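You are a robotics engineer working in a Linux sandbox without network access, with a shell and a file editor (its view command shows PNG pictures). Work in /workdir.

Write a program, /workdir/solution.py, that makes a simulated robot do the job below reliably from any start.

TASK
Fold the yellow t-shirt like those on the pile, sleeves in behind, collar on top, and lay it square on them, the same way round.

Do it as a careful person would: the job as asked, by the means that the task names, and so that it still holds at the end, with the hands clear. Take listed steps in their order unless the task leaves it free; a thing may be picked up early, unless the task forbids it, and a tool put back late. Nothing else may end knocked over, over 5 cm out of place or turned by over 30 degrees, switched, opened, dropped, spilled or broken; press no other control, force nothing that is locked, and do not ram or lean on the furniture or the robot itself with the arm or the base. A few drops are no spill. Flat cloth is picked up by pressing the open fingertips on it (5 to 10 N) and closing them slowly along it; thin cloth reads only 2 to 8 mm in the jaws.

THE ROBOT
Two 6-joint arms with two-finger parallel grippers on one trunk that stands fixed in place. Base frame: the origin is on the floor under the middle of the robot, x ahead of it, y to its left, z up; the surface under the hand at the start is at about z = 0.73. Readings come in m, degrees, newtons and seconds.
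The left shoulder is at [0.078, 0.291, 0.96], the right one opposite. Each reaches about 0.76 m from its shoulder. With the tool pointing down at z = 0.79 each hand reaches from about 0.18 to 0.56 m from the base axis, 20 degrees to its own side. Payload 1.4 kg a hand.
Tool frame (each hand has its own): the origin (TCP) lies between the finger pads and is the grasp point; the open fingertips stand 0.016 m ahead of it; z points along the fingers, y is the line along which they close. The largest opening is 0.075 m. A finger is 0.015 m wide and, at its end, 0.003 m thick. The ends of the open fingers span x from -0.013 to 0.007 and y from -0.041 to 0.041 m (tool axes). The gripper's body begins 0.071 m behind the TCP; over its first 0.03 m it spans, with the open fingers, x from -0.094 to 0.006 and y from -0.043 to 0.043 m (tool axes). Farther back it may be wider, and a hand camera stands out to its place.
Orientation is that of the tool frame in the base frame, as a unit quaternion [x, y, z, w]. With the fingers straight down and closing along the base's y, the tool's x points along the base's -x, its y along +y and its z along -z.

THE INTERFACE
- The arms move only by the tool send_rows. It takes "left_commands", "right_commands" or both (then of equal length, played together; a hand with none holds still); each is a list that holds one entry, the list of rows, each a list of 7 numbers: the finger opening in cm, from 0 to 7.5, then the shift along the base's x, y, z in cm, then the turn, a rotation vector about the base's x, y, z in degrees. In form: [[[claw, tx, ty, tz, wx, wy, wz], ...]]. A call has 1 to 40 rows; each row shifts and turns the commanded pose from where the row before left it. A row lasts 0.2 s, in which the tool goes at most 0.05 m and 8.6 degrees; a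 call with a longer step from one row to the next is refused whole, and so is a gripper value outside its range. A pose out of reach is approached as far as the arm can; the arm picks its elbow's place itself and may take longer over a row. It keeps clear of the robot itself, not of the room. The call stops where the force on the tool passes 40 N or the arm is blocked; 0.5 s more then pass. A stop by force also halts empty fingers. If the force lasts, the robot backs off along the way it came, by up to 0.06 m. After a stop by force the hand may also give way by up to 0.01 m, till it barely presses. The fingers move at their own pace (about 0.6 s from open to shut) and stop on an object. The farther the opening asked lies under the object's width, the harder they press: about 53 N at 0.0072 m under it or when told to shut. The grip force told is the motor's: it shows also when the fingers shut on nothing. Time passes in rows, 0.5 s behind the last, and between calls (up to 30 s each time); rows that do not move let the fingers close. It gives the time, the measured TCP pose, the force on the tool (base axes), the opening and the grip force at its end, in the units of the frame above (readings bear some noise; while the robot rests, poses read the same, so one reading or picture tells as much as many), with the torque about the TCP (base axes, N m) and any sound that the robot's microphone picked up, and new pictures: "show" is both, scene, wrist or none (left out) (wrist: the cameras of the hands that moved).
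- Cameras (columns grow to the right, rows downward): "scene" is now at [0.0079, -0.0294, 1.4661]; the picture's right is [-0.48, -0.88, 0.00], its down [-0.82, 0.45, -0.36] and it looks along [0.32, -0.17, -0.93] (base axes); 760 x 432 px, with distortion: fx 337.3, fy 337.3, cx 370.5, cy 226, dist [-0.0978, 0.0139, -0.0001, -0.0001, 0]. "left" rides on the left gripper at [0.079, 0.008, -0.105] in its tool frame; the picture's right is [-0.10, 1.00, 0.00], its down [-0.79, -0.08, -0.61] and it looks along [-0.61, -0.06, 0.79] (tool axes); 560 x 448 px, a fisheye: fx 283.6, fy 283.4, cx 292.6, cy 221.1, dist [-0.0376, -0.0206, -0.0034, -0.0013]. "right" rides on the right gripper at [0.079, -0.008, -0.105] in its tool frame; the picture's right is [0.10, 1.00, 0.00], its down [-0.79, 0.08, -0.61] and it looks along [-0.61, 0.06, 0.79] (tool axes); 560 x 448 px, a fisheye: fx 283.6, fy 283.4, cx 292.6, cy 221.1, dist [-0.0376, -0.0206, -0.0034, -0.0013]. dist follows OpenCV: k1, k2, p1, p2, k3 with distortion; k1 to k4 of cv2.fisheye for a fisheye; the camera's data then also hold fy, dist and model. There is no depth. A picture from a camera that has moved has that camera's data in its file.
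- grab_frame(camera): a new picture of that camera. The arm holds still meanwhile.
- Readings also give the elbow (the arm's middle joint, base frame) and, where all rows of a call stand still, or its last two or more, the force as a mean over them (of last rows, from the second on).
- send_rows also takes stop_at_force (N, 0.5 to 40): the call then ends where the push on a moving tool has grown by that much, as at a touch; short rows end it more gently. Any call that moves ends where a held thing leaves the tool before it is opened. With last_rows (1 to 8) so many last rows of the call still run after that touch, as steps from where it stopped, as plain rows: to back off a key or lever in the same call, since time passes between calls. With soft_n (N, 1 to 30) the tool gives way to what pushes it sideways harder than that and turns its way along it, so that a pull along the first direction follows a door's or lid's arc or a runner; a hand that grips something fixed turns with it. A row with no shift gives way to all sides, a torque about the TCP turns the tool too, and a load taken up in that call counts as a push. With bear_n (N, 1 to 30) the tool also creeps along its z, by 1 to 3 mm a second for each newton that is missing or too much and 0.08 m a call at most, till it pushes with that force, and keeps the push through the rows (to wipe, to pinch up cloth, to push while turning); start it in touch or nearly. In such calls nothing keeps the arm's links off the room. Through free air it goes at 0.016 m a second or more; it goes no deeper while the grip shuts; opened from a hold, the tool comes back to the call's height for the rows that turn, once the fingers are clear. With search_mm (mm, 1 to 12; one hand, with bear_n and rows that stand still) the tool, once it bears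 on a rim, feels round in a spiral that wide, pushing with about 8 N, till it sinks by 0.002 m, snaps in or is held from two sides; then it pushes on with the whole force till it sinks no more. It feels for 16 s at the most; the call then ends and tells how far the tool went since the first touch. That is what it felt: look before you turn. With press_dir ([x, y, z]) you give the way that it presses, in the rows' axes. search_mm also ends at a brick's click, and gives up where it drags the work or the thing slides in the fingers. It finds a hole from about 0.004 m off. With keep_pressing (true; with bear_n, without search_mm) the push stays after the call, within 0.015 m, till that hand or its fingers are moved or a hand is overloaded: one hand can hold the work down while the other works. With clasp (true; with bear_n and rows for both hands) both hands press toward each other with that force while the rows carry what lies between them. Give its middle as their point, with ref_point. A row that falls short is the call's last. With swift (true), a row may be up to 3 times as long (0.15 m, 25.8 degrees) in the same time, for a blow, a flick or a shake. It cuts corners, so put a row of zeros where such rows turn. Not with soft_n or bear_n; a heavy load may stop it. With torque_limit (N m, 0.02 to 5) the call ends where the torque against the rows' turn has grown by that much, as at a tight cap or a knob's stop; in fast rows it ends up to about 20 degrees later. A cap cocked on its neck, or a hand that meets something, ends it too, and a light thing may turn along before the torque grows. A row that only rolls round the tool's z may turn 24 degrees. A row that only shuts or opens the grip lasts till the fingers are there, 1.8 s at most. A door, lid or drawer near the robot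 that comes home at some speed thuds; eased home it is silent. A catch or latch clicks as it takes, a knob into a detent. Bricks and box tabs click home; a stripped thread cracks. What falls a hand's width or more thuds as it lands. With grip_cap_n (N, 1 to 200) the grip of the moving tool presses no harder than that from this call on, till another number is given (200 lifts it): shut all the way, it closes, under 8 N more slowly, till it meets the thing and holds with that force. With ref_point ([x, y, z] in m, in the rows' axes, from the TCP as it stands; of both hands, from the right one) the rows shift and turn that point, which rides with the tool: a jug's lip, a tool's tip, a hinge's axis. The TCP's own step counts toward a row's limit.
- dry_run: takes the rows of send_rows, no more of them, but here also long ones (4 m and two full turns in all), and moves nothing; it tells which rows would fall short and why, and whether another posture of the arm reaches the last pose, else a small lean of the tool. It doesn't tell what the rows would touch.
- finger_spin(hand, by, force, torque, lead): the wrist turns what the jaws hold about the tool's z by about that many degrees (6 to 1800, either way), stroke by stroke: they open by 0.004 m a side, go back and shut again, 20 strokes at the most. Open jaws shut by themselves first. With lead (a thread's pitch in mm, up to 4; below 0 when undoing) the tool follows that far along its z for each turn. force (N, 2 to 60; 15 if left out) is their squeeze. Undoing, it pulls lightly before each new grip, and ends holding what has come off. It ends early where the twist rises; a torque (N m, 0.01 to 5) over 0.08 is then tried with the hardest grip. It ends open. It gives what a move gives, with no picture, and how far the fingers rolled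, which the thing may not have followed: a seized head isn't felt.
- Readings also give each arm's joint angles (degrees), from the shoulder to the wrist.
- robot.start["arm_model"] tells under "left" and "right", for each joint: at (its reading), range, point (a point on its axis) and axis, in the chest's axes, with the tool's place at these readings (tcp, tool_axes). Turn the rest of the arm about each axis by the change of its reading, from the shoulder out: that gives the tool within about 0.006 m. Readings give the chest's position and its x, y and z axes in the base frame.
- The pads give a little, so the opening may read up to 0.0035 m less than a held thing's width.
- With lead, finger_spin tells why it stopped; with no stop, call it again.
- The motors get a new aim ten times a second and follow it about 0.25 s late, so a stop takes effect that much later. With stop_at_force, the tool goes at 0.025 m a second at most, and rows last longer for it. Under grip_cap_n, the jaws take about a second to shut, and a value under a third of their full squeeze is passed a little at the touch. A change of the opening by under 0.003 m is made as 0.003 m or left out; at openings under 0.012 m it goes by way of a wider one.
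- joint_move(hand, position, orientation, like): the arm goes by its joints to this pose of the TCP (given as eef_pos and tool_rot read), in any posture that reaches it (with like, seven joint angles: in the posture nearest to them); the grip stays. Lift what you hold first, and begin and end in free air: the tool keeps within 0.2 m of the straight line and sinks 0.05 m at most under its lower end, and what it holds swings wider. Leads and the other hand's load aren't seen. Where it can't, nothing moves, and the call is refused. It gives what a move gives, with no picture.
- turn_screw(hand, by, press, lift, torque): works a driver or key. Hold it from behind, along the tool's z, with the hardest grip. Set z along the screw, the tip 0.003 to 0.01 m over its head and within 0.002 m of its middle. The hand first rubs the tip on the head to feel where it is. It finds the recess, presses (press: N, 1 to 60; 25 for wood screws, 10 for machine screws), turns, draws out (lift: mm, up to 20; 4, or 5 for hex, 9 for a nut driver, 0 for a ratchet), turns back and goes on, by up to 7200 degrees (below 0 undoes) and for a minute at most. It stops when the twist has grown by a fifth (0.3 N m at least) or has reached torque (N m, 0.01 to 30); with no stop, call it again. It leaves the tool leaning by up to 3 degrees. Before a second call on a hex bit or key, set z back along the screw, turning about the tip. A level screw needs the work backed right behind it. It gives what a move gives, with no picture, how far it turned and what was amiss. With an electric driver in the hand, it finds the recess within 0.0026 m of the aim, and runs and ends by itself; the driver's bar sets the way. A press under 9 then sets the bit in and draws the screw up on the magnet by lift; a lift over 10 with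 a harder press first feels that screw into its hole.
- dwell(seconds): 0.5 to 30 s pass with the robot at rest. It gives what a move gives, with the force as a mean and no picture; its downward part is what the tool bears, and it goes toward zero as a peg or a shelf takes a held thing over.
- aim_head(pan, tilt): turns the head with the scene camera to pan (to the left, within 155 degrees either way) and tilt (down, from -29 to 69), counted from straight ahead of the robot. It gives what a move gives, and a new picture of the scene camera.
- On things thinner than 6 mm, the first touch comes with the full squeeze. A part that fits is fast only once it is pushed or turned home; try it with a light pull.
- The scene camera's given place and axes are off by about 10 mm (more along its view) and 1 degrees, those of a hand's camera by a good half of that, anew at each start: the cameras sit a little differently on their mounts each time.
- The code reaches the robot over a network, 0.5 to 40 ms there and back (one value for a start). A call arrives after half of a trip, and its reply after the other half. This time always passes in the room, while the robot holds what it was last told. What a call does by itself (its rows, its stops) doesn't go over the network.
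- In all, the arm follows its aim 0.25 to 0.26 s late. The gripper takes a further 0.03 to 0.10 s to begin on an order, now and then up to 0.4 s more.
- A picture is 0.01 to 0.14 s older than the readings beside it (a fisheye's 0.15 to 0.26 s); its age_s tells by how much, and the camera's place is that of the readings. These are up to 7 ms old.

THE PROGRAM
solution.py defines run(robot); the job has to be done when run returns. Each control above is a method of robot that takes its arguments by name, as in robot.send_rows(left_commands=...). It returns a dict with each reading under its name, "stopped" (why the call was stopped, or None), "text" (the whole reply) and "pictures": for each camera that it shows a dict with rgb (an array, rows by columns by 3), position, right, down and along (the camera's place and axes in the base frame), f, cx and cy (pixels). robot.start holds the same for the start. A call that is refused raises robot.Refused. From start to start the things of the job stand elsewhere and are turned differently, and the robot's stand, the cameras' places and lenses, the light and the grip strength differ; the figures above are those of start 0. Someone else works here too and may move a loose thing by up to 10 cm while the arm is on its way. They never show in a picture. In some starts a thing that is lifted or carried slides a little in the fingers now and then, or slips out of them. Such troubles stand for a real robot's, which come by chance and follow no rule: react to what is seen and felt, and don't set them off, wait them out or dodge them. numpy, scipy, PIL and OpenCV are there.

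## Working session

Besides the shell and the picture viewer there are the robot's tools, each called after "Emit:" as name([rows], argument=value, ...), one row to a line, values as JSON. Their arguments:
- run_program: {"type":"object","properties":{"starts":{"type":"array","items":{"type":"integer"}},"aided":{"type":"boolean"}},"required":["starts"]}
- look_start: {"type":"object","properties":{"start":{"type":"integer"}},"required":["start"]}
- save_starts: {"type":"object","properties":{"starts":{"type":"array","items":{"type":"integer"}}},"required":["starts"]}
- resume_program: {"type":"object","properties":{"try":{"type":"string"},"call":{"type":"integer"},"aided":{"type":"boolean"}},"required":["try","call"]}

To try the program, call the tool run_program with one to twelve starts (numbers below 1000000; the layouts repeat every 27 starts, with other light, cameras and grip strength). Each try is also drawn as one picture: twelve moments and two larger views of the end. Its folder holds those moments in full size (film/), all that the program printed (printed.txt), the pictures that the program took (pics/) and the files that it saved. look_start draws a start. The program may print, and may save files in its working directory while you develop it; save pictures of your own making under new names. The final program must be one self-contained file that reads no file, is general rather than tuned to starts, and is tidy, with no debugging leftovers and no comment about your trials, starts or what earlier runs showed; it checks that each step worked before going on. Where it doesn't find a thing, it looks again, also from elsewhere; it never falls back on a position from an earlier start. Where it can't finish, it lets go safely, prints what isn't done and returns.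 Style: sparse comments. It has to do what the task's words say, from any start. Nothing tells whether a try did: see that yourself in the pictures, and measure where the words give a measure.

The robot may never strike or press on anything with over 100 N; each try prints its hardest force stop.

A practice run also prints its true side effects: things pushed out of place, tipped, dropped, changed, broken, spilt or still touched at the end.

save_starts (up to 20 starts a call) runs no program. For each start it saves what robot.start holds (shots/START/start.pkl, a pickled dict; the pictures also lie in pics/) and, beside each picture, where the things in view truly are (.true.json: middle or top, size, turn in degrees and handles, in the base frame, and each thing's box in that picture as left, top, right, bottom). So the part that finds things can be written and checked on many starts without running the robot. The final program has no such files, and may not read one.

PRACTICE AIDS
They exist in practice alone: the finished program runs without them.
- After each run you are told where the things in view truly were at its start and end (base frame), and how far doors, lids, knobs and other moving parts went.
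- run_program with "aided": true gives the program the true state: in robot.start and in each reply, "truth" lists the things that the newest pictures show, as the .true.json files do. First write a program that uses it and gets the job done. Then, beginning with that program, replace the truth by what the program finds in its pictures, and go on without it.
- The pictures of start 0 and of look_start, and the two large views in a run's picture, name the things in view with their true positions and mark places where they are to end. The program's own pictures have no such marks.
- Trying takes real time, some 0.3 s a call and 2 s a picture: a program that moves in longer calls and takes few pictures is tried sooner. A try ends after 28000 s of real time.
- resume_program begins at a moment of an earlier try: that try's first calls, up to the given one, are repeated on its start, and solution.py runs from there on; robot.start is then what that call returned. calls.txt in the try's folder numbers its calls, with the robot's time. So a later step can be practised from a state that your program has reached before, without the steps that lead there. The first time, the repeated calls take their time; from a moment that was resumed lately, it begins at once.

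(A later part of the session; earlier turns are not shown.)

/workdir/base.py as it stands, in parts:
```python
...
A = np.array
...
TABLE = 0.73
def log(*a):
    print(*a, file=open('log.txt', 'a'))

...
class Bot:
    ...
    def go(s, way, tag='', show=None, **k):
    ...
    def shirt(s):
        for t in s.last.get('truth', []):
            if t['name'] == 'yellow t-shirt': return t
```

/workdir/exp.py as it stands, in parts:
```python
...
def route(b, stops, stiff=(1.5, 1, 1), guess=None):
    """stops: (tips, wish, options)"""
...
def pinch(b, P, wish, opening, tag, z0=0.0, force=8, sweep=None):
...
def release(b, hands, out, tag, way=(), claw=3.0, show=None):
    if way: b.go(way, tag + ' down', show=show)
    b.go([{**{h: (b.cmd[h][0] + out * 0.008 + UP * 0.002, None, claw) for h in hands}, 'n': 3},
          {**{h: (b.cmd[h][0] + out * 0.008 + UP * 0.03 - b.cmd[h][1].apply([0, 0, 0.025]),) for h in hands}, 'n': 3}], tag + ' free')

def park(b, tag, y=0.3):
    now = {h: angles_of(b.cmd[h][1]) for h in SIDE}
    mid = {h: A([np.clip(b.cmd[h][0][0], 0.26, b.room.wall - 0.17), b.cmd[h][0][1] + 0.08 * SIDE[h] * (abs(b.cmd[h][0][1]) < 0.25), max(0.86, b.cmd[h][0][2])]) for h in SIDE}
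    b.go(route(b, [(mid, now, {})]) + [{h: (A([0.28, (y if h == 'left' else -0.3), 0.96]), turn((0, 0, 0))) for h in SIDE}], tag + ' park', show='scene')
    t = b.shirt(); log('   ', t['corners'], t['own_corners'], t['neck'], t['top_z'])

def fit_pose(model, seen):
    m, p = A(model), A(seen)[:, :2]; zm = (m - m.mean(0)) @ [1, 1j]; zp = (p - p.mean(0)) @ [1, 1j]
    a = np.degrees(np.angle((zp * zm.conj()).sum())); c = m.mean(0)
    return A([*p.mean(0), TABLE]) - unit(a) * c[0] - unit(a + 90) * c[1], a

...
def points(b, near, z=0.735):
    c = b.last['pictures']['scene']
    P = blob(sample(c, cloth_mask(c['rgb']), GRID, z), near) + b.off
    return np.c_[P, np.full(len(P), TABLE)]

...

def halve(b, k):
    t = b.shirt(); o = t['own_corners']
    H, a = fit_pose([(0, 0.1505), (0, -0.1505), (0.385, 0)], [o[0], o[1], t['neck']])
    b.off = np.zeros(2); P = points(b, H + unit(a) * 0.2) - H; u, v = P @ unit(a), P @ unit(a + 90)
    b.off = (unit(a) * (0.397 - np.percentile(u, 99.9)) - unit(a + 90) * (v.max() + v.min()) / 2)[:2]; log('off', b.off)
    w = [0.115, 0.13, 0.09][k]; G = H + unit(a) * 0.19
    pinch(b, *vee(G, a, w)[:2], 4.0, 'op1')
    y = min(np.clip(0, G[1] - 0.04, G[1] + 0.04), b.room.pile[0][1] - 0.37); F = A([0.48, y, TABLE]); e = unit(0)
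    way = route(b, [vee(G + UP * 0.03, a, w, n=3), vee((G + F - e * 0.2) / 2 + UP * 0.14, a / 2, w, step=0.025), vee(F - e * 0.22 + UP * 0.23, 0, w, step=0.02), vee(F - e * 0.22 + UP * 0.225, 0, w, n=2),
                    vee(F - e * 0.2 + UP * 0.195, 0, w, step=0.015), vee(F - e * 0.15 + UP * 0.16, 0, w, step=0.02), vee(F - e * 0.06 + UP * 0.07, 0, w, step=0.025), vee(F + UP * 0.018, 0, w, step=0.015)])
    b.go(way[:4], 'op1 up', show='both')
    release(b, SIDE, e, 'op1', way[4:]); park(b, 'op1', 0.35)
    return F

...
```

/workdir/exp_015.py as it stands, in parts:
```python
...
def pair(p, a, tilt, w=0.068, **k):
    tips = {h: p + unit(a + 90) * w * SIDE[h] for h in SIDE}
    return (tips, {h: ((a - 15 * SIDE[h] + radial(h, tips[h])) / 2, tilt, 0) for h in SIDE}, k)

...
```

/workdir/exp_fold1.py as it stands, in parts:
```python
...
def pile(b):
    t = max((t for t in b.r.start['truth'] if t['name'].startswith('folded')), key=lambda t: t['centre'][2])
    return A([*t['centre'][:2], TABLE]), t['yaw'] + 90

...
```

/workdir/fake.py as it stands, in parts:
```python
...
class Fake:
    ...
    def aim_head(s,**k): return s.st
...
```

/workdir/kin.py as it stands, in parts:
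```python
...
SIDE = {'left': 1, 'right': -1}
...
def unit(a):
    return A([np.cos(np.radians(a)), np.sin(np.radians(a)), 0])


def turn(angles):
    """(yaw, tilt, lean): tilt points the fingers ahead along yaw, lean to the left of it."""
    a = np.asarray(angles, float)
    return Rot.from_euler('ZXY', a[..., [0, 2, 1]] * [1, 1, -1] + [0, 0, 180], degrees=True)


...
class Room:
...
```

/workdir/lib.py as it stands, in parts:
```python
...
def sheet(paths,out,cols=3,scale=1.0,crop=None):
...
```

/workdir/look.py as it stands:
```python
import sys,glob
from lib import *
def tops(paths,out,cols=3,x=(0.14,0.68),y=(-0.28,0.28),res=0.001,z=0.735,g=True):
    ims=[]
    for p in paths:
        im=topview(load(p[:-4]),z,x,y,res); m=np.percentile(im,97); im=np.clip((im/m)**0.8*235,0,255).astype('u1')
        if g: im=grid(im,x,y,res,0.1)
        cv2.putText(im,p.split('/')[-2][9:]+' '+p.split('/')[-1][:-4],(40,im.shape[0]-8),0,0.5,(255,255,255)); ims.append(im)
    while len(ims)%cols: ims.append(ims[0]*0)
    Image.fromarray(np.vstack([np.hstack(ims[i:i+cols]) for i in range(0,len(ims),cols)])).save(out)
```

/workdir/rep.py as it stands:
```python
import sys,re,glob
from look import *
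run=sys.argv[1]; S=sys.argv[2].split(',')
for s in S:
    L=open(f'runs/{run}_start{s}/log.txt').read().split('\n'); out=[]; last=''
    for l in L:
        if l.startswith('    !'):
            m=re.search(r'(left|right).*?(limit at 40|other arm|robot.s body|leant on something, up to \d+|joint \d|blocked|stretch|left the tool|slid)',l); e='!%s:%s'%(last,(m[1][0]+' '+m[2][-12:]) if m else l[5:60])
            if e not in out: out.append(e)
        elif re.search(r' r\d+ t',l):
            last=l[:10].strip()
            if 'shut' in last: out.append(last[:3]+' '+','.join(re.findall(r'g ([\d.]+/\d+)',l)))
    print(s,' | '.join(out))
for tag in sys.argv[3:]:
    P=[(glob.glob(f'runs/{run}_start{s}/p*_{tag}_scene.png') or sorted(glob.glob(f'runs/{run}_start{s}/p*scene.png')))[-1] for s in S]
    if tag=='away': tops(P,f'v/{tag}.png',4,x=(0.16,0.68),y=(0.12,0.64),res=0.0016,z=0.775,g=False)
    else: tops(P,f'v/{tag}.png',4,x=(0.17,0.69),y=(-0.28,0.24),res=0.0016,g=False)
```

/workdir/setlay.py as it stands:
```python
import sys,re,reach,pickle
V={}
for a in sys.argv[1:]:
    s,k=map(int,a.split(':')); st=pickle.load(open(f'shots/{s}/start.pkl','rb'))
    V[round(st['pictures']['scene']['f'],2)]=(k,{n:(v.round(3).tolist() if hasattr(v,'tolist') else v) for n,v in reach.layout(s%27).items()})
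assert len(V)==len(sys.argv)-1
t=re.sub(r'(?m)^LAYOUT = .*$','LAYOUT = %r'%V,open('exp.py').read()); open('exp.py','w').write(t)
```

View /workdir/v/a.png

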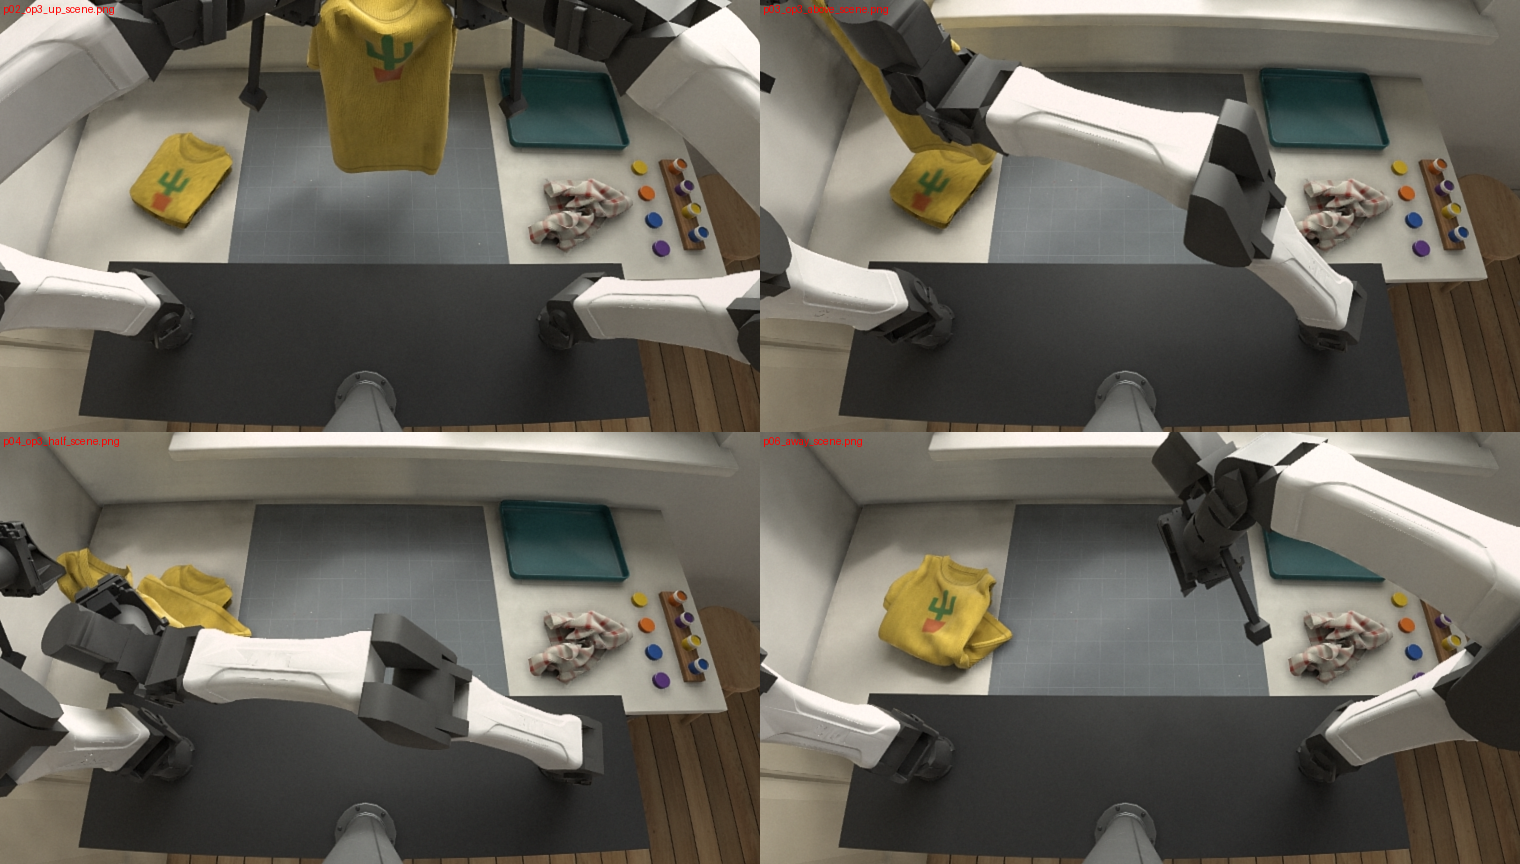

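View /workdir/v/b.png

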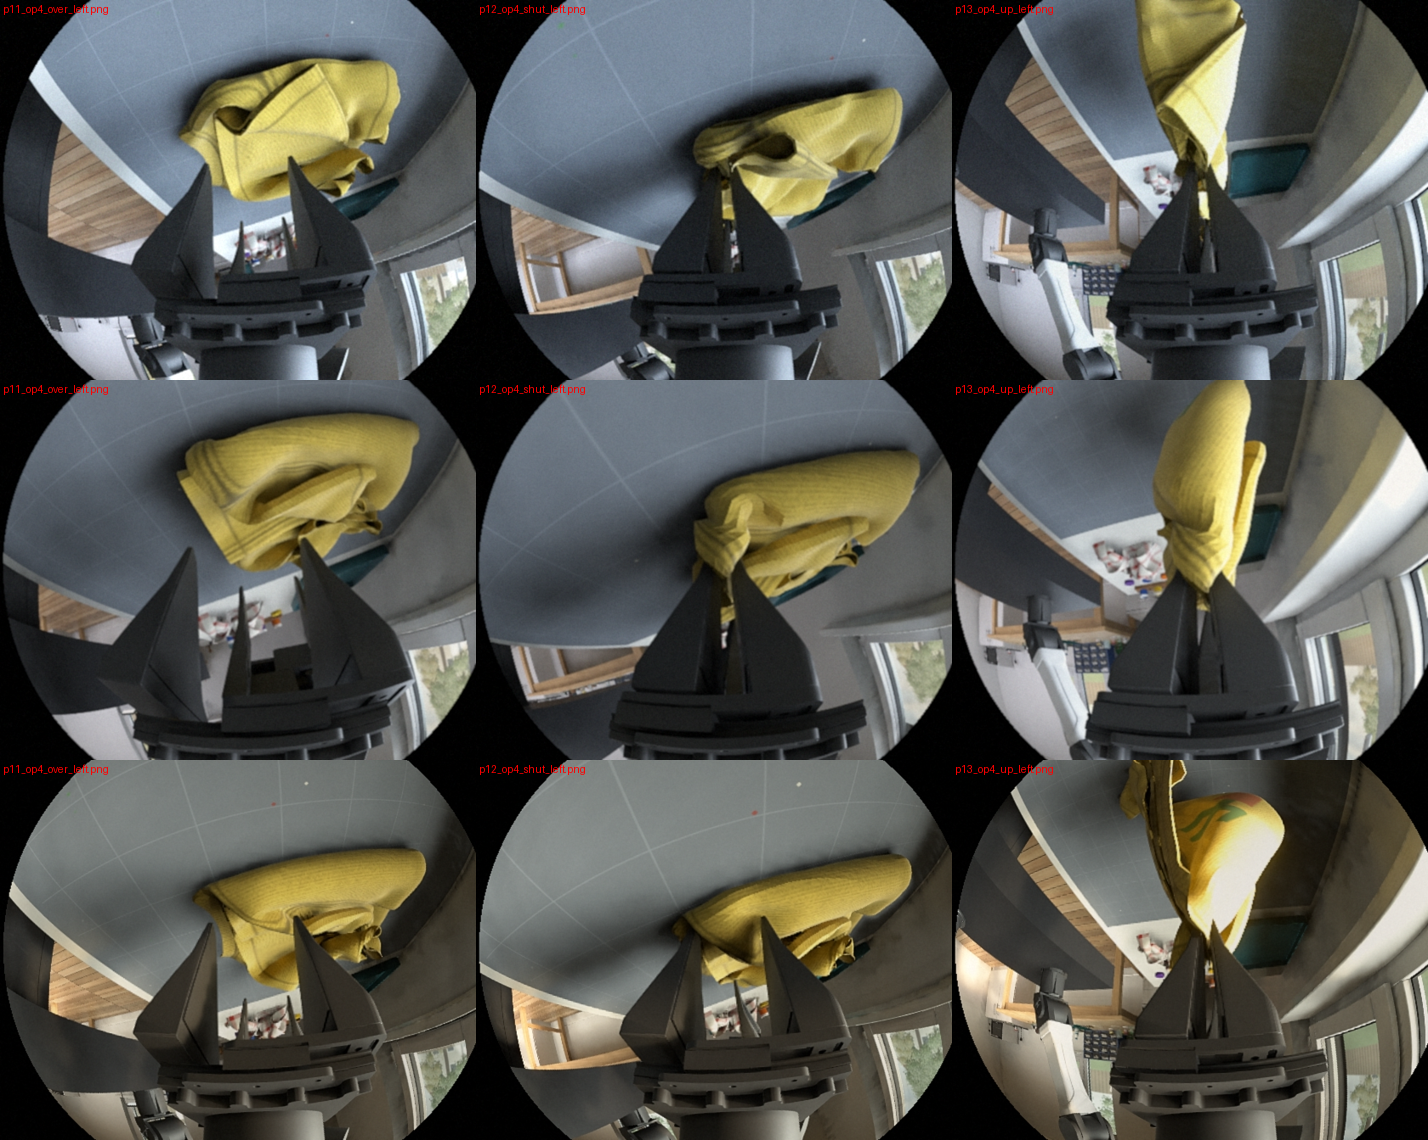

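```bash
cd /workdir && cp exp.py exp_016.py && python3 - <<'E'
t=open('exp.py').read()
head=t[:t.index('def halve')]
new='''def pair(p, a, w, toe, tilt, lean=0, **k):
    return ({h: p + unit(a + 90) * w * SIDE[h] for h in SIDE}, {h: (a - toe * SIDE[h], tilt, lean * SIDE[h]) for h in SIDE}, k)

def flip(b, k):
    t = b.shirt(); o = t['own_corners']
    H, a = fit_pose([(0, 0.1505), (0, -0.1505), (0.385, 0)], [o[0], o[1], t['neck']])
    b.off = np.zeros(2); P = points(b, H + unit(a) * 0.2) - H; u, v = P @ unit(a), P @ unit(a + 90)
    b.off = (unit(a) * (0.397 - np.percentile(u, 99.9)) - unit(a + 90) * (v.max() + v.min()) / 2)[:2]; log('off', b.off)
    u, w, toe = [(0.35, 0.085, 15), (0.348, 0.085, 85), (0.35, 0.085, 50), (0.335, 0.12, 85), (0.028, 0.12, 90), (0.028, 0.08, 90)][k]
    G = H + unit(a) * u; e = unit(0)
    pinch(b, *pair(G, a, w, toe, 33)[:2], 4.0, 'op1')
    y = min(np.clip(0, G[1] - 0.06, G[1] + 0.06), b.room.pile[0][1] - 0.36); far = b.room.wall - 0.065
    def at(x, z, tilt=33, lean=0, f=1, **kk): return pair(A([x, G[1] + (y - G[1]) * f, TABLE + z]), a * (1 - f), w, toe, tilt, lean, **kk)
    if u > 0.2:
        T = (70, 60, 20, -15) if toe < 30 else (50, 45, 33, 25) if toe < 60 else (33,) * 4
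        way = route(b, [at(G[0] - 0.01, 0.03, f=0, n=3), at(G[0] - 0.09, 0.15, f=0.1, step=0.025), at(G[0] - 0.2, u, T[0], f=0.5, step=0.025), at(far - 0.1, u + 0.03, T[0], step=0.025), at(far - 0.01, u + 0.025, T[0], step=0.02),
                        at(far - 0.03, u - 0.005, T[1], step=0.015), at(far - 0.2, u - 0.17, T[2], step=0.025), at(far - u + 0.03, 0.06, T[3], step=0.025), at(far - u, 0.02, T[3], step=0.015)])
        out = -e
    else:
        L = 0.397 - u; near = far - 0.39
        way = route(b, [at(G[0] + 0.01, 0.03, f=0, n=3), at(G[0] + 0.09, 0.15, f=0.1, step=0.025), at(G[0] + 0.2, L, f=0.5, step=0.025), at(near + 0.1, L + 0.03, step=0.025), at(near + 0.02, L + 0.025, step=0.02),
                        at(near + 0.035, L - 0.01, step=0.015), at(near + 0.2, L - 0.17, step=0.025), at(near + L - 0.03, 0.06, step=0.025), at(near + L, 0.02, step=0.015)])
        out = e
    b.go(way[:4], 'op1 up', show='both')
    release(b, SIDE, out, 'op1', way[4:], show='both'); park(b, 'op1', 0.35)

LAYOUT = {}
def run(robot):
    b = Bot(robot); k, L = LAYOUT[round(robot.start['pictures']['scene']['f'], 2)]
    b.room = Room(L['wall'], L['left'], (A([*L['C'], TABLE]), L['ap']))
    robot.aim_head(pan=0, tilt=69)
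    b.go([{h: (A([0.28, 0.35 * SIDE[h], 0.96]), turn((0, 0, 0))) for h in SIDE}], 'start', show='scene')
    flip(b, k)
'''
open('exp.py','w').write(head+new)
E
python3 setlay.py 10:0 3:1 19:2 8:3 16:0 7:1 20:4 5:5 9:2 18:4 14:3 21:5 && cat base.py kin.py see.py exp.py > solution.py && python3 fake.py 10 3 19 8 16 7 20 5 9 18 14 21
```

```text
10 | cpu 2.7
3 | cpu 2.7
19 | cpu 2.1
8 | cpu 2.4
16 | cpu 2.6
7 | cpu 2.9
20 | cpu 2.6 |       pinch posture bad 0.0064019975957368535
5 | cpu 3.4 |       pinch posture bad 0.009856389493885995
9 | cpu 2.7
18 | cpu 2.8
14 | cpu 2.5
21 | cpu 3.4 |       pinch posture bad 0.009789932009601418
```

Emit:
run_program(starts=[10,3,19,8,16,7,20,5,9,18,14,21], aided=true)

```text
start 10: the program ran to its end; ended at 28 s after 8 calls; force stops 0; side effects: none; picture: runs/017_start10/film.png
truly, at the start (base frame, m): yellow t-shirt middle [0.411, -0.02, 0.732], its own corners (two of the hem, then the upper outer ends) [[0.209, 0.135, 0.732], [0.202, -0.166, 0.732], [0.506, -0.253, 0.733], [0.517, 0.208, 0.733]], the middle of its top edge [0.591, -0.024, 0.732], 100% lying open; checked towel middle [0.256, -0.441, 0.752], its own corners [[0.225, -0.335, 0.731], [0.184, -0.404, 0.731], [0.321, -0.559, 0.731], [0.336, -0.385, 0.737]], 22% lying open; folded yellow t-shirt middle [0.394, 0.407, 0.76], turned -96.0 degrees; folded yellow t-shirt middle [0.388, 0.412, 0.74], turned -99.0 degrees; teal tray middle [0.522, -0.46, 0.742], turned -90.0 degrees
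truly, at the end (base frame, m): yellow t-shirt middle [0.31, 0.0, 0.738], its own corners (two of the hem, then the upper outer ends) [[0.424, 0.083, 0.731], [0.477, -0.076, 0.732], [0.323, -0.127, 0.748], [0.296, 0.072, 0.754]], the middle of its top edge [0.265, -0.014, 0.736], 64% lying open; folded yellow t-shirt middle [0.394, 0.407, 0.76], turned -96.0 degrees; folded yellow t-shirt middle [0.388, 0.412, 0.74], turned -99.0 degrees; checked towel middle [0.256, -0.441, 0.752], its own corners [[0.225, -0.335, 0.731], [0.184, -0.404, 0.731], [0.321, -0.559, 0.731], [0.336, -0.385, 0.737]], 22% lying open; teal tray middle [0.522, -0.46, 0.742], turned -90.0 degrees
truly, parts that move: second window handle turns from 0 (shut) to 90 (open) degrees: 0 at the start, 0 to 0 on the way, 0 at the end

start 3: the program ran to its end; ended at 41 s after 13 calls; force stops 0; side effects: none; picture: runs/017_start3/film.png
truly, at the start (base frame, m): yellow t-shirt middle [0.403, -0.061, 0.732], its own corners (two of the hem, then the upper outer ends) [[0.194, 0.084, 0.732], [0.202, -0.217, 0.732], [0.51, -0.288, 0.733], [0.497, 0.172, 0.733]], the middle of its top edge [0.583, -0.056, 0.732], 100% lying open; folded yellow t-shirt middle [0.376, 0.347, 0.76], turned -85.0 degrees; checked towel middle [0.256, -0.441, 0.752], its own corners [[0.225, -0.335, 0.731], [0.184, -0.404, 0.731], [0.321, -0.559, 0.731], [0.336, -0.385, 0.737]], 22% lying open; folded yellow t-shirt middle [0.37, 0.352, 0.74], turned -88.0 degrees; teal tray middle [0.522, -0.46, 0.742], turned -90.0 degrees
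truly, at the end (base frame, m): yellow t-shirt middle [0.394, 0.101, 0.748], its own corners (two of the hem, then the upper outer ends) [[0.486, 0.128, 0.732], [0.412, 0.046, 0.74], [0.521, 0.077, 0.742], [0.35, 0.132, 0.763]], the middle of its top edge [0.305, 0.032, 0.732], 34% lying open; folded yellow t-shirt middle [0.376, 0.347, 0.76], turned -85.0 degrees; folded yellow t-shirt middle [0.37, 0.352, 0.74], turned -88.0 degrees; checked towel middle [0.256, -0.441, 0.752], its own corners [[0.225, -0.335, 0.731], [0.184, -0.404, 0.731], [0.321, -0.559, 0.731], [0.336, -0.385, 0.737]], 22% lying open; teal tray middle [0.522, -0.46, 0.742], turned -90.0 degrees
truly, parts that move: second window handle turns from 0 (shut) to 90 (open) degrees: 0 at the start, 0 to 0 on the way, 0 at the end

start 19: the program ran to its end; ended at 30 s after 8 calls; force stops 0; side effects: none; picture: runs/017_start19/film.png
truly, at the start (base frame, m): yellow t-shirt middle [0.409, 0.01, 0.732], its own corners (two of the hem, then the upper outer ends) [[0.198, 0.152, 0.732], [0.21, -0.149, 0.732], [0.519, -0.216, 0.733], [0.501, 0.244, 0.733]], the middle of its top edge [0.589, 0.017, 0.732], 100% lying open; checked towel middle [0.256, -0.441, 0.752], its own corners [[0.225, -0.335, 0.731], [0.184, -0.404, 0.731], [0.321, -0.559, 0.731], [0.336, -0.385, 0.737]], 22% lying open; folded yellow t-shirt middle [0.468, 0.353, 0.76], turned -84.0 degrees; folded yellow t-shirt middle [0.462, 0.359, 0.74], turned -86.0 degrees
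truly, at the end (base frame, m): yellow t-shirt middle [0.342, -0.024, 0.741], its own corners (two of the hem, then the upper outer ends) [[0.456, 0.109, 0.734], [0.494, -0.078, 0.732], [0.324, -0.124, 0.748], [0.347, 0.099, 0.742]], the middle of its top edge [0.281, -0.039, 0.741], 62% lying open; checked towel middle [0.256, -0.441, 0.752], its own corners [[0.225, -0.335, 0.731], [0.184, -0.404, 0.731], [0.321, -0.559, 0.731], [0.336, -0.385, 0.737]], 22% lying open; folded yellow t-shirt middle [0.468, 0.353, 0.76], turned -84.0 degrees; folded yellow t-shirt middle [0.462, 0.359, 0.74], turned -86.0 degrees; teal tray middle [0.522, -0.46, 0.742], turned -90.0 degrees
truly, parts that move: second window handle turns from 0 (shut) to 90 (open) degrees: 0 at the start, 0 to 0 on the way, 0 at the end

start 8: the program ran to its end; ended at 41 s after 13 calls; force stops 0; side effects: none; picture: runs/017_start8/film.png
truly, at the start (base frame, m): yellow t-shirt middle [0.425, 0.026, 0.732], its own corners (two of the hem, then the upper outer ends) [[0.216, 0.171, 0.732], [0.224, -0.13, 0.732], [0.532, -0.201, 0.733], [0.519, 0.259, 0.733]], the middle of its top edge [0.605, 0.031, 0.732], 100% lying open; folded yellow t-shirt middle [0.388, 0.383, 0.76], turned -67.0 degrees; folded yellow t-shirt middle [0.38, 0.389, 0.74], turned -70.0 degrees; checked towel middle [0.256, -0.441, 0.752], its own corners [[0.225, -0.335, 0.731], [0.184, -0.404, 0.731], [0.321, -0.559, 0.731], [0.336, -0.385, 0.737]], 22% lying open; teal tray middle [0.522, -0.46, 0.742], turned -90.0 degrees
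truly, at the end (base frame, m): yellow t-shirt middle [0.408, 0.126, 0.744], its own corners (two of the hem, then the upper outer ends) [[0.518, 0.22, 0.732], [0.471, 0.057, 0.732], [0.558, 0.113, 0.736], [0.318, 0.155, 0.747]], the middle of its top edge [0.357, 0.067, 0.745], 39% lying open; folded yellow t-shirt middle [0.388, 0.383, 0.76], turned -67.0 degrees; folded yellow t-shirt middle [0.38, 0.389, 0.74], turned -70.0 degrees; checked towel middle [0.256, -0.441, 0.752], its own corners [[0.225, -0.335, 0.731], [0.184, -0.404, 0.731], [0.321, -0.559, 0.731], [0.336, -0.385, 0.737]], 22% lying open; teal tray middle [0.522, -0.46, 0.742], turned -90.0 degrees
truly, parts that move: second window handle turns from 0 (shut) to 90 (open) degrees: 0 at the start, 0 to 0 on the way, 0 at the end

start 16: the program ran to its end; ended at 29 s after 8 calls; force stops 0; side effects: none; picture: runs/017_start16/film.png
truly, at the start (base frame, m): yellow t-shirt middle [0.466, -0.034, 0.732], its own corners (two of the hem, then the upper outer ends) [[0.271, 0.129, 0.732], [0.251, -0.171, 0.732], [0.551, -0.271, 0.733], [0.582, 0.188, 0.733]], the middle of its top edge [0.646, -0.047, 0.732], 100% lying open; folded yellow t-shirt middle [0.321, 0.321, 0.76], turned -82.0 degrees; folded yellow t-shirt middle [0.314, 0.328, 0.74], turned -85.0 degrees; checked towel middle [0.306, -0.491, 0.752], its own corners [[0.275, -0.385, 0.731], [0.234, -0.454, 0.731], [0.371, -0.609, 0.731], [0.386, -0.435, 0.737]], 22% lying open
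truly, at the end (base frame, m): yellow t-shirt middle [0.36, -0.034, 0.739], its own corners (two of the hem, then the upper outer ends) [[0.519, 0.096, 0.732], [0.514, -0.139, 0.732], [0.363, -0.133, 0.75], [0.353, 0.04, 0.75]], the middle of its top edge [0.314, -0.035, 0.736], 64% lying open; folded yellow t-shirt middle [0.321, 0.321, 0.76], turned -82.0 degrees; folded yellow t-shirt middle [0.314, 0.328, 0.74], turned -85.0 degrees; checked towel middle [0.306, -0.491, 0.752], its own corners [[0.275, -0.385, 0.731], [0.234, -0.454, 0.731], [0.371, -0.609, 0.731], [0.386, -0.435, 0.737]], 22% lying open; teal tray middle [0.572, -0.51, 0.742], turned -90.0 degrees
truly, parts that move: second window handle turns from 0 (shut) to 90 (open) degrees: 0 at the start, 0 to 0 on the way, 0 at the end

start 7: the program ran to its end; ended at 42 s after 13 calls; force stops 0; side effects: none; picture: runs/017_start7/film.png
truly, at the start (base frame, m): yellow t-shirt middle [0.492, -0.072, 0.732], its own corners (two of the hem, then the upper outer ends) [[0.271, 0.054, 0.732], [0.306, -0.245, 0.732], [0.619, -0.289, 0.733], [0.565, 0.169, 0.733]], the middle of its top edge [0.671, -0.051, 0.732], 100% lying open; checked towel middle [0.356, -0.492, 0.752], its own corners [[0.325, -0.385, 0.731], [0.284, -0.454, 0.731], [0.421, -0.609, 0.731], [0.436, -0.435, 0.737]], 22% lying open; folded yellow t-shirt middle [0.512, 0.317, 0.76], turned -104.0 degrees; folded yellow t-shirt middle [0.505, 0.323, 0.74], turned -107.0 degrees
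truly, at the end (base frame, m): yellow t-shirt middle [0.495, -0.153, 0.748], its own corners (two of the hem, then the upper outer ends) [[0.559, -0.071, 0.737], [0.547, -0.178, 0.731], [0.44, -0.184, 0.773], [0.624, -0.146, 0.753]], the middle of its top edge [0.413, -0.08, 0.732], 35% lying open; checked towel middle [0.356, -0.492, 0.752], its own corners [[0.325, -0.385, 0.731], [0.284, -0.454, 0.731], [0.421, -0.609, 0.731], [0.436, -0.435, 0.737]], 22% lying open; folded yellow t-shirt middle [0.512, 0.317, 0.76], turned -104.0 degrees; folded yellow t-shirt middle [0.505, 0.323, 0.74], turned -107.0 degrees

start 20: the program ran to its end; ended at 33 s after 8 calls; force stops 0; side effects: none; picture: runs/017_start20/film.png
truly, at the start (base frame, m): yellow t-shirt middle [0.406, -0.05, 0.732], its own corners (two of the hem, then the upper outer ends) [[0.213, 0.116, 0.732], [0.19, -0.184, 0.732], [0.489, -0.287, 0.733], [0.524, 0.172, 0.733]], the middle of its top edge [0.585, -0.063, 0.732], 100% lying open; folded yellow t-shirt middle [0.316, 0.335, 0.76], turned -79.0 degrees; folded yellow t-shirt middle [0.309, 0.341, 0.74], turned -81.0 degrees; checked towel middle [0.256, -0.491, 0.752], its own corners [[0.225, -0.385, 0.731], [0.184, -0.454, 0.731], [0.321, -0.609, 0.731], [0.336, -0.435, 0.737]], 22% lying open
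truly, at the end (base frame, m): yellow t-shirt middle [0.397, -0.04, 0.735], its own corners (two of the hem, then the upper outer ends) [[0.549, 0.119, 0.746], [0.531, -0.158, 0.745], [0.321, -0.268, 0.734], [0.27, 0.14, 0.731]], the middle of its top edge [0.219, -0.053, 0.733], 92% lying open; folded yellow t-shirt middle [0.316, 0.335, 0.76], turned -79.0 degrees; folded yellow t-shirt middle [0.309, 0.341, 0.74], turned -81.0 degrees; checked towel middle [0.256, -0.491, 0.752], its own corners [[0.225, -0.385, 0.731], [0.184, -0.454, 0.731], [0.321, -0.609, 0.731], [0.336, -0.435, 0.737]], 22% lying open; teal tray middle [0.522, -0.51, 0.742], turned -90.0 degrees
truly, parts that move: door lever turns from 0 (shut) to 40 (open) degrees: -0 at the start, -0 to -0 on the way, -0 at the end

start 5: the program ran to its end; ended at 31 s after 8 calls; force stops 0; side effects: none; picture: runs/017_start5/film.png
truly, at the start (base frame, m): yellow t-shirt middle [0.382, -0.122, 0.732], its own corners (two of the hem, then the upper outer ends) [[0.17, 0.019, 0.732], [0.184, -0.282, 0.732], [0.493, -0.347, 0.733], [0.472, 0.113, 0.733]], the middle of its top edge [0.562, -0.113, 0.732], 100% lying open; folded yellow t-shirt middle [0.356, 0.284, 0.76], turned -103.0 degrees; folded yellow t-shirt middle [0.349, 0.29, 0.74], turned -106.0 degrees; checked towel middle [0.307, -0.541, 0.752], its own corners [[0.275, -0.435, 0.731], [0.234, -0.504, 0.731], [0.371, -0.658, 0.731], [0.386, -0.485, 0.737]], 22% lying open
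truly, at the end (base frame, m): yellow t-shirt middle [0.382, -0.122, 0.732], its own corners (two of the hem, then the upper outer ends) [[0.17, 0.019, 0.732], [0.184, -0.282, 0.732], [0.493, -0.347, 0.733], [0.472, 0.113, 0.733]], the middle of its top edge [0.562, -0.113, 0.732], 100% lying open; folded yellow t-shirt middle [0.356, 0.284, 0.76], turned -103.0 degrees; folded yellow t-shirt middle [0.349, 0.29, 0.74], turned -106.0 degrees; checked towel middle [0.307, -0.541, 0.752], its own corners [[0.275, -0.435, 0.731], [0.234, -0.504, 0.731], [0.371, -0.658, 0.731], [0.386, -0.485, 0.737]], 22% lying open
truly, parts that move: door lever turns from 0 (shut) to 40 (open) degrees: -0 at the start, -0 to -0 on the way, -0 at the end

start 9: the program ran to its end; ended at 30 s after 8 calls; force stops 0; side effects: none; picture: runs/017_start9/film.png
truly, at the start (base frame, m): yellow t-shirt middle [0.455, -0.098, 0.732], its own corners (two of the hem, then the upper outer ends) [[0.229, 0.019, 0.732], [0.275, -0.279, 0.732], [0.59, -0.31, 0.733], [0.519, 0.145, 0.733]], the middle of its top edge [0.633, -0.071, 0.732], 100% lying open; folded yellow t-shirt middle [0.529, 0.25, 0.76], turned -74.0 degrees; folded yellow t-shirt middle [0.521, 0.256, 0.74], turned -77.0 degrees; checked towel middle [0.306, -0.541, 0.752], its own corners [[0.275, -0.435, 0.731], [0.234, -0.504, 0.731], [0.371, -0.659, 0.731], [0.386, -0.485, 0.737]], 22% lying open
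truly, at the end (base frame, m): yellow t-shirt middle [0.378, -0.124, 0.739], its own corners (two of the hem, then the upper outer ends) [[0.564, -0.009, 0.732], [0.496, -0.232, 0.731], [0.378, -0.183, 0.754], [0.363, 0.025, 0.745]], the middle of its top edge [0.319, -0.123, 0.736], 66% lying open; checked towel middle [0.306, -0.541, 0.752], its own corners [[0.275, -0.435, 0.731], [0.234, -0.504, 0.731], [0.371, -0.659, 0.731], [0.386, -0.485, 0.737]], 22% lying open; folded yellow t-shirt middle [0.529, 0.25, 0.76], turned -74.0 degrees; folded yellow t-shirt middle [0.521, 0.256, 0.74], turned -77.0 degrees; door lever middle [0.039, 0.622, 1.021], turned to -0.0 degrees (shut 0.0, open 40.0)
truly, parts that move: door lever turns from 0 (shut) to 40 (open) degrees: -0 at the start, -0 to -0 on the way, -0 at the end; second window handle turns from 0 (shut) to 90 (open) degrees: 0 at the start, 0 to 0 on the way, 0 at the end

start 18: the program ran to its end; ended at 32 s after 8 calls; force stops 0; side effects: none; picture: runs/017_start18/film.png
truly, at the start (base frame, m): yellow t-shirt middle [0.462, -0.008, 0.732], its own corners (two of the hem, then the upper outer ends) [[0.252, 0.137, 0.732], [0.261, -0.164, 0.732], [0.569, -0.235, 0.733], [0.556, 0.225, 0.733]], the middle of its top edge [0.642, -0.003, 0.732], 100% lying open; folded yellow t-shirt middle [0.346, 0.38, 0.76], turned -74.0 degrees; folded yellow t-shirt middle [0.339, 0.387, 0.74], turned -77.0 degrees; checked towel middle [0.307, -0.441, 0.752], its own corners [[0.275, -0.335, 0.731], [0.234, -0.404, 0.731], [0.371, -0.558, 0.731], [0.386, -0.385, 0.737]], 22% lying open
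truly, at the end (base frame, m): yellow t-shirt middle [0.453, -0.002, 0.736], its own corners (two of the hem, then the upper outer ends) [[0.607, 0.142, 0.748], [0.584, -0.135, 0.747], [0.343, -0.169, 0.735], [0.346, 0.189, 0.747]], the middle of its top edge [0.279, -0.007, 0.74], 86% lying open; folded yellow t-shirt middle [0.346, 0.38, 0.76], turned -74.0 degrees; folded yellow t-shirt middle [0.339, 0.387, 0.74], turned -77.0 degrees; checked towel middle [0.307, -0.441, 0.752], its own corners [[0.275, -0.335, 0.731], [0.234, -0.404, 0.731], [0.371, -0.558, 0.731], [0.386, -0.385, 0.737]], 22% lying open; teal tray middle [0.572, -0.46, 0.742], turned -90.0 degrees
truly, parts that move: door lever turns from 0 (shut) to 40 (open) degrees: -0 at the start, -0 to -0 on the way, -0 at the end

start 14: the program ran to its end; ended at 31 s after 8 calls; force stops 0; side effects: none; picture: runs/017_start14/film.png
truly, at the start (base frame, m): yellow t-shirt middle [0.385, -0.056, 0.732], its own corners (two of the hem, then the upper outer ends) [[0.176, 0.089, 0.732], [0.184, -0.212, 0.732], [0.492, -0.284, 0.733], [0.48, 0.177, 0.733]], the middle of its top edge [0.565, -0.051, 0.732], 100% lying open; checked towel middle [0.306, -0.441, 0.752], its own corners [[0.275, -0.335, 0.731], [0.234, -0.404, 0.731], [0.371, -0.559, 0.731], [0.386, -0.385, 0.737]], 22% lying open; folded yellow t-shirt middle [0.381, 0.391, 0.76], turned -115.0 degrees; folded yellow t-shirt middle [0.373, 0.398, 0.74], turned -118.0 degrees; teal tray middle [0.572, -0.46, 0.742], turned -90.0 degrees
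truly, at the end (base frame, m): yellow t-shirt middle [0.406, -0.005, 0.738], its own corners (two of the hem, then the upper outer ends) [[0.582, 0.112, 0.732], [0.546, -0.144, 0.731], [0.305, -0.155, 0.736], [0.333, 0.19, 0.731]], the middle of its top edge [0.338, -0.003, 0.737], 78% lying open; folded yellow t-shirt middle [0.381, 0.391, 0.76], turned -115.0 degrees; folded yellow t-shirt middle [0.373, 0.398, 0.74], turned -118.0 degrees; checked towel middle [0.306, -0.441, 0.752], its own corners [[0.275, -0.335, 0.731], [0.234, -0.404, 0.731], [0.371, -0.559, 0.731], [0.386, -0.385, 0.737]], 22% lying open; teal tray middle [0.572, -0.46, 0.742], turned -90.0 degrees
truly, parts that move: second window handle turns from 0 (shut) to 90 (open) degrees: 0 at the start, 0 to 0 on the way, 0 at the end

start 21: the program ran to its end; ended at 31 s after 8 calls; force stops 0; side effects: none; picture: runs/017_start21/film.png
truly, at the start (base frame, m): yellow t-shirt middle [0.4, -0.119, 0.732], its own corners (two of the hem, then the upper outer ends) [[0.227, 0.068, 0.732], [0.17, -0.228, 0.733], [0.455, -0.364, 0.733], [0.543, 0.088, 0.733]], the middle of its top edge [0.576, -0.154, 0.732], 100% lying open; folded yellow t-shirt middle [0.376, 0.265, 0.76], turned -63.0 degrees; folded yellow t-shirt middle [0.367, 0.268, 0.74], turned -66.0 degrees; checked towel middle [0.256, -0.541, 0.752], its own corners [[0.225, -0.435, 0.731], [0.184, -0.504, 0.731], [0.321, -0.659, 0.731], [0.336, -0.485, 0.737]], 22% lying open
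truly, at the end (base frame, m): yellow t-shirt middle [0.37, -0.036, 0.743], its own corners (two of the hem, then the upper outer ends) [[0.527, 0.045, 0.744], [0.374, 0.048, 0.757], [0.256, -0.119, 0.731], [0.299, 0.044, 0.758]], the middle of its top edge [0.23, -0.074, 0.757], 42% lying open; folded yellow t-shirt middle [0.376, 0.265, 0.76], turned -63.0 degrees; folded yellow t-shirt middle [0.367, 0.268, 0.74], turned -66.0 degrees; checked towel middle [0.256, -0.541, 0.752], its own corners [[0.225, -0.435, 0.731], [0.184, -0.504, 0.731], [0.321, -0.659, 0.731], [0.336, -0.485, 0.737]], 22% lying open; door lever middle [-0.011, 0.622, 1.021], turned to -0.0 degrees (shut 0.0, open 40.0); teal tray middle [0.522, -0.56, 0.742], turned -90.0 degrees
truly, parts that move: door lever turns from 0 (shut) to 40 (open) degrees: -0 at the start, -0 to -0 on the way, -0 at the end
```

```bash
cd /workdir && python3 rep.py 017 10,16,19,9,3,7,8,14,20,18,5,21 op1_park && cat runs/017_start{3,10}/log.txt | cut -c1-200
```

```text
10 op1 3.2/9,3.2/13
16 op1 4.1/12,3.2/13
19 op1 2.2/8,3.4/9
9 op1 3.4/14,3.4/10
3 op1 3.6/14,0.3/0 | op1 1.7/1 | op1 1.7/1
7 op1 1.0/0,1.9/54 | op1 0.0/41,2.2/54 | op1 0.0/40 | !op1 shut:l blocked | !op1 up: right hand out of reach, approached as far as the arm 
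8 op1 2.4/57,0.0/44 | op1 1.6/57 | op1 1.6/57
14 op1 2.9/40,3.6/11
20 op1 4.1/16,3.7/12
18 op1 3.4/17,3.4/14
5 !op1 over:l robot's body | !op1 over:r robot's body | op1 39.2/0,39.2/0 | !op1 shut:l robot's body | !op1 shut:r robot's body
21 op1 40.0/0,39.3/0 | !op1 shut:r robot's body
start      r5 t2.9 | l 0.280 0.350 0.961 (0 0 0) e[0 0 1] Fz 1 g 74.9/0 | r 0.284 -0.349 0.958 (0 0 0) e[ 4  1 -2] Fz 2 g 74.9/0
off [ 0.01130396 -0.00929333]
op1 over   r11 t6.9 | l 0.538 0.029 0.753 (-48 47 0) e[-5  1  3] Fz 2 g 39.9/0 | r 0.543 -0.143 0.752 (41 47 0) e[-5 -1  2] Fz 1 g 39.9/0
op1 shut   r37 t10.6 | l 0.550 0.018 0.737 (-49 52 2) e[ 32 -25  49] Fz 8 g 3.6/14 | r 0.548 -0.140 0.725 (42 49 -2) e[27 10 32] Fz 6 g 0.3/0
op1 again  r54 t12.1 | r 0.543 -0.144 0.735 (41 42 0) e[ -8  -3 -14] Fz -2 g 39.9/0
op1 shut   r89 t15.4 | r 0.551 -0.136 0.724 (42 52 -3) e[38 15 45] Fz 10 g 1.7/1
op1 again  r103 t16.9 | r 0.545 -0.142 0.736 (41 42 0) e[ -9  -3 -13] Fz -2 g 39.6/0
op1 shut   r133 t19.8 | r 0.554 -0.137 0.724 (42 53 -5) e[50 15 58] Fz 15 g 1.7/1
op1 again  r148 t21.6 | r 0.548 -0.140 0.735 (41 42 0) e[ -8  -3 -14] Fz -2 g 39.9/0
op1 up     r204 t28.1 | l 0.471 0.074 1.106 (-78 41 11) e[-4  2 -2] Fz -5 g 3.6/14 | r 0.471 -0.099 1.107 (80 48 -6) e[-4 -1 -1] Fz -6 g 39.9/0
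op1 down   r252 t35.1 | l 0.232 0.072 0.753 (-85 32 -3) e[5 0 3] Fz 1 g 3.6/14 | r 0.231 -0.099 0.753 (85 32 4) e[ 4 -1  3] Fz 2 g 39.9/0
op1 free   r265 t37.9 | l 0.215 0.089 0.796 (-85 31 -5) e[-5  3 -5] Fz -2 g 30.0/0 | r 0.217 -0.115 0.797 (86 31 5) e[-3 -3 -4] Fz -2 g 30.0/0
op1 park   r269 t41.4 | l 0.277 0.348 0.959 (0 0 0) e[-3 -2 -1] Fz -2 g 30.0/0 | r 0.278 -0.299 0.959 (0 0 0) e[-2  1 -1] Fz -2 g 30.0/0
    [[0.495, 0.027, 0.743], [0.535, 0.153, 0.735], [0.275, 0.152, 0.736], [0.243, 0.045, 0.742]] [[0.486, 0.128, 0.732], [0.412, 0.046, 0.74], [0.521, 0.077, 0.742], [0.35, 0.132, 0.763]] [0.305, 0.03
start      r6 t2.7 | l 0.282 0.348 0.959 (0 0 0) e[ 2 -2 -1] Fz -0 g 74.9/0 | r 0.284 -0.349 0.961 (0 0 0) e[4 1 1] Fz -0 g 74.9/0
off [0.01730619 0.00571244]
op1 over   r14 t6.6 | l 0.554 0.061 0.753 (-15 38 0) e[-4 -1  3] Fz 1 g 40.3/0 | r 0.550 -0.103 0.754 (13 38 0) e[-3  5  4] Fz 2 g 40.3/0
op1 shut   r41 t9.7 | l 0.560 0.061 0.725 (-16 45 -1) e[ 29 -15  36] Fz 5 g 3.2/9 | r 0.574 -0.094 0.750 (14 50 2) e[48 29 59] Fz 9 g 3.2/13
op1 up     r101 t15.6 | l 0.469 0.081 1.103 (-16 68 0) e[-6 -4 -7] Fz -3 g 3.2/9 | r 0.472 -0.075 1.113 (16 71 1) e[-3 10  3] Fz -3 g 3.2/13
op1 down   r167 t22.9 | l 0.230 0.076 0.751 (-12 -11 -9) e[ 5 -9  1] Fz 0 g 3.2/9 | r 0.231 -0.076 0.753 (12 -14 11) e[6 9 3] Fz 1 g 3.2/14
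op1 free   r191 t25.6 | l 0.218 0.089 0.799 (-12 -14 -8) e[-5  2 -5] Fz -2 g 29.7/0 | r 0.221 -0.088 0.799 (12 -16 9) e[-3 -1 -4] Fz -2 g 29.7/0
op1 park   r195 t27.9 | l 0.279 0.347 0.955 (0 -1 0) e[-1 -3 -5] Fz -2 g 29.7/0 | r 0.279 -0.298 0.956 (0 -1 0) e[-1  2 -4] Fz -1 g 29.7/0
    [[0.229, -0.133, 0.754], [0.5, -0.081, 0.745], [0.468, 0.115, 0.732], [0.199, 0.106, 0.74]] [[0.424, 0.083, 0.731], [0.477, -0.076, 0.732], [0.323, -0.127, 0.748], [0.296, 0.072, 0.754]] [0.265, -
```

View /workdir/v/op1_park.png

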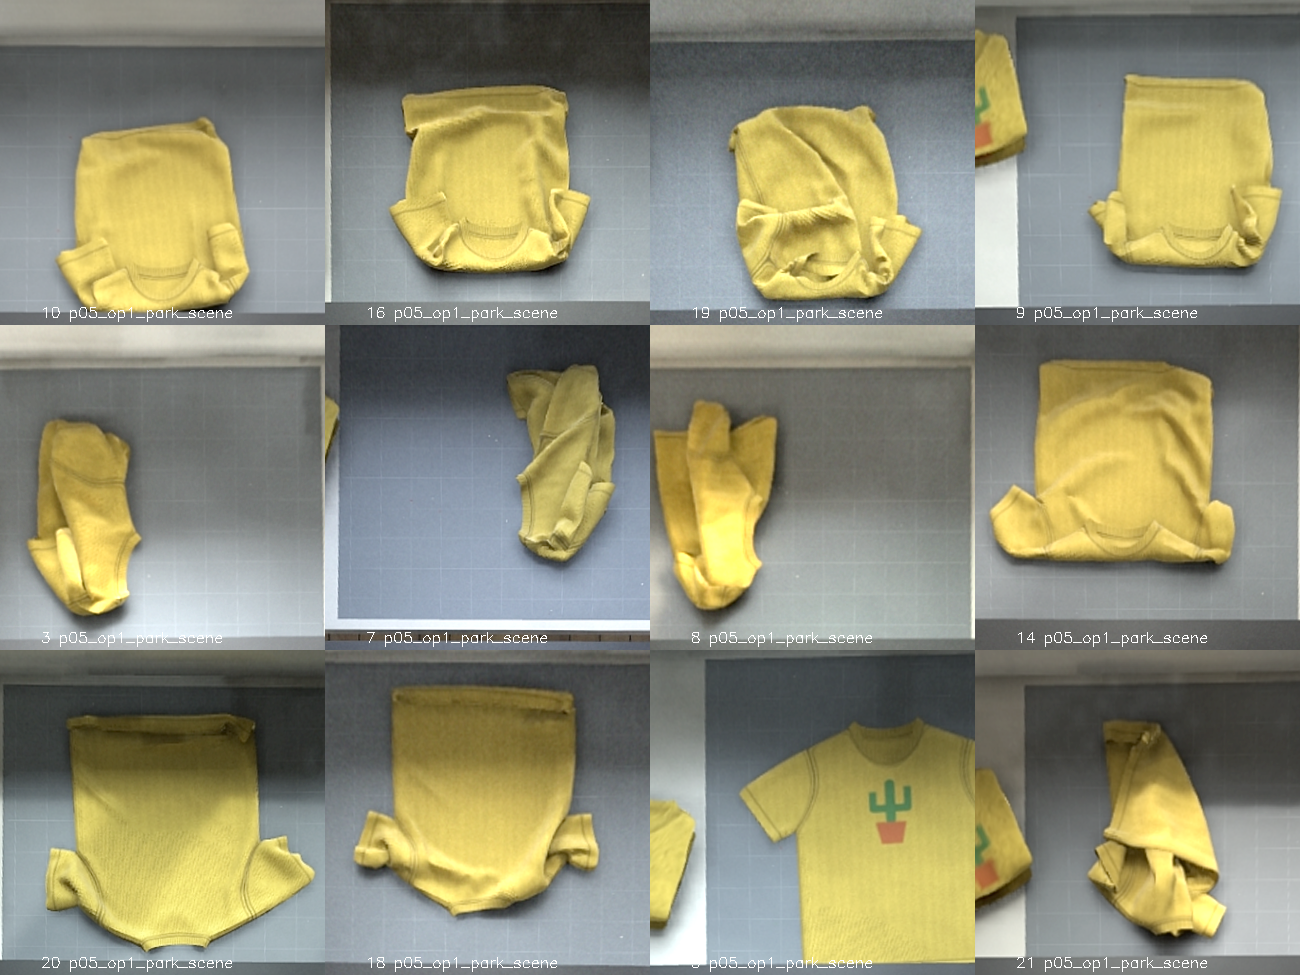

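```bash
cd /workdir && python3 -c "
from lib import *
import glob
g=lambda p: sorted(glob.glob(p))[0]
P=[g('runs/017_start20/p*op1_up_left.png'),g('runs/017_start20/p*op1_down_left.png'),g('runs/017_start10/p*op1_up_left.png'),g('runs/017_start14/p*op1_up_left.png'),g('runs/016_start7/p*op1_up_left.png'),g('runs/016_start7/p*op2_over_left.png')]
sheet(P,'v/b.png',3,1.0)
"; ls runs/017_start20/film
```

```text
00_0s.png
01_1s.png
02_1s.png
03_3s.png
04_8s.png
05_8s.png
06_18s.png
07_18s.png
08_26s.png
09_33s.png
10_33s.png
11_33s.png
```

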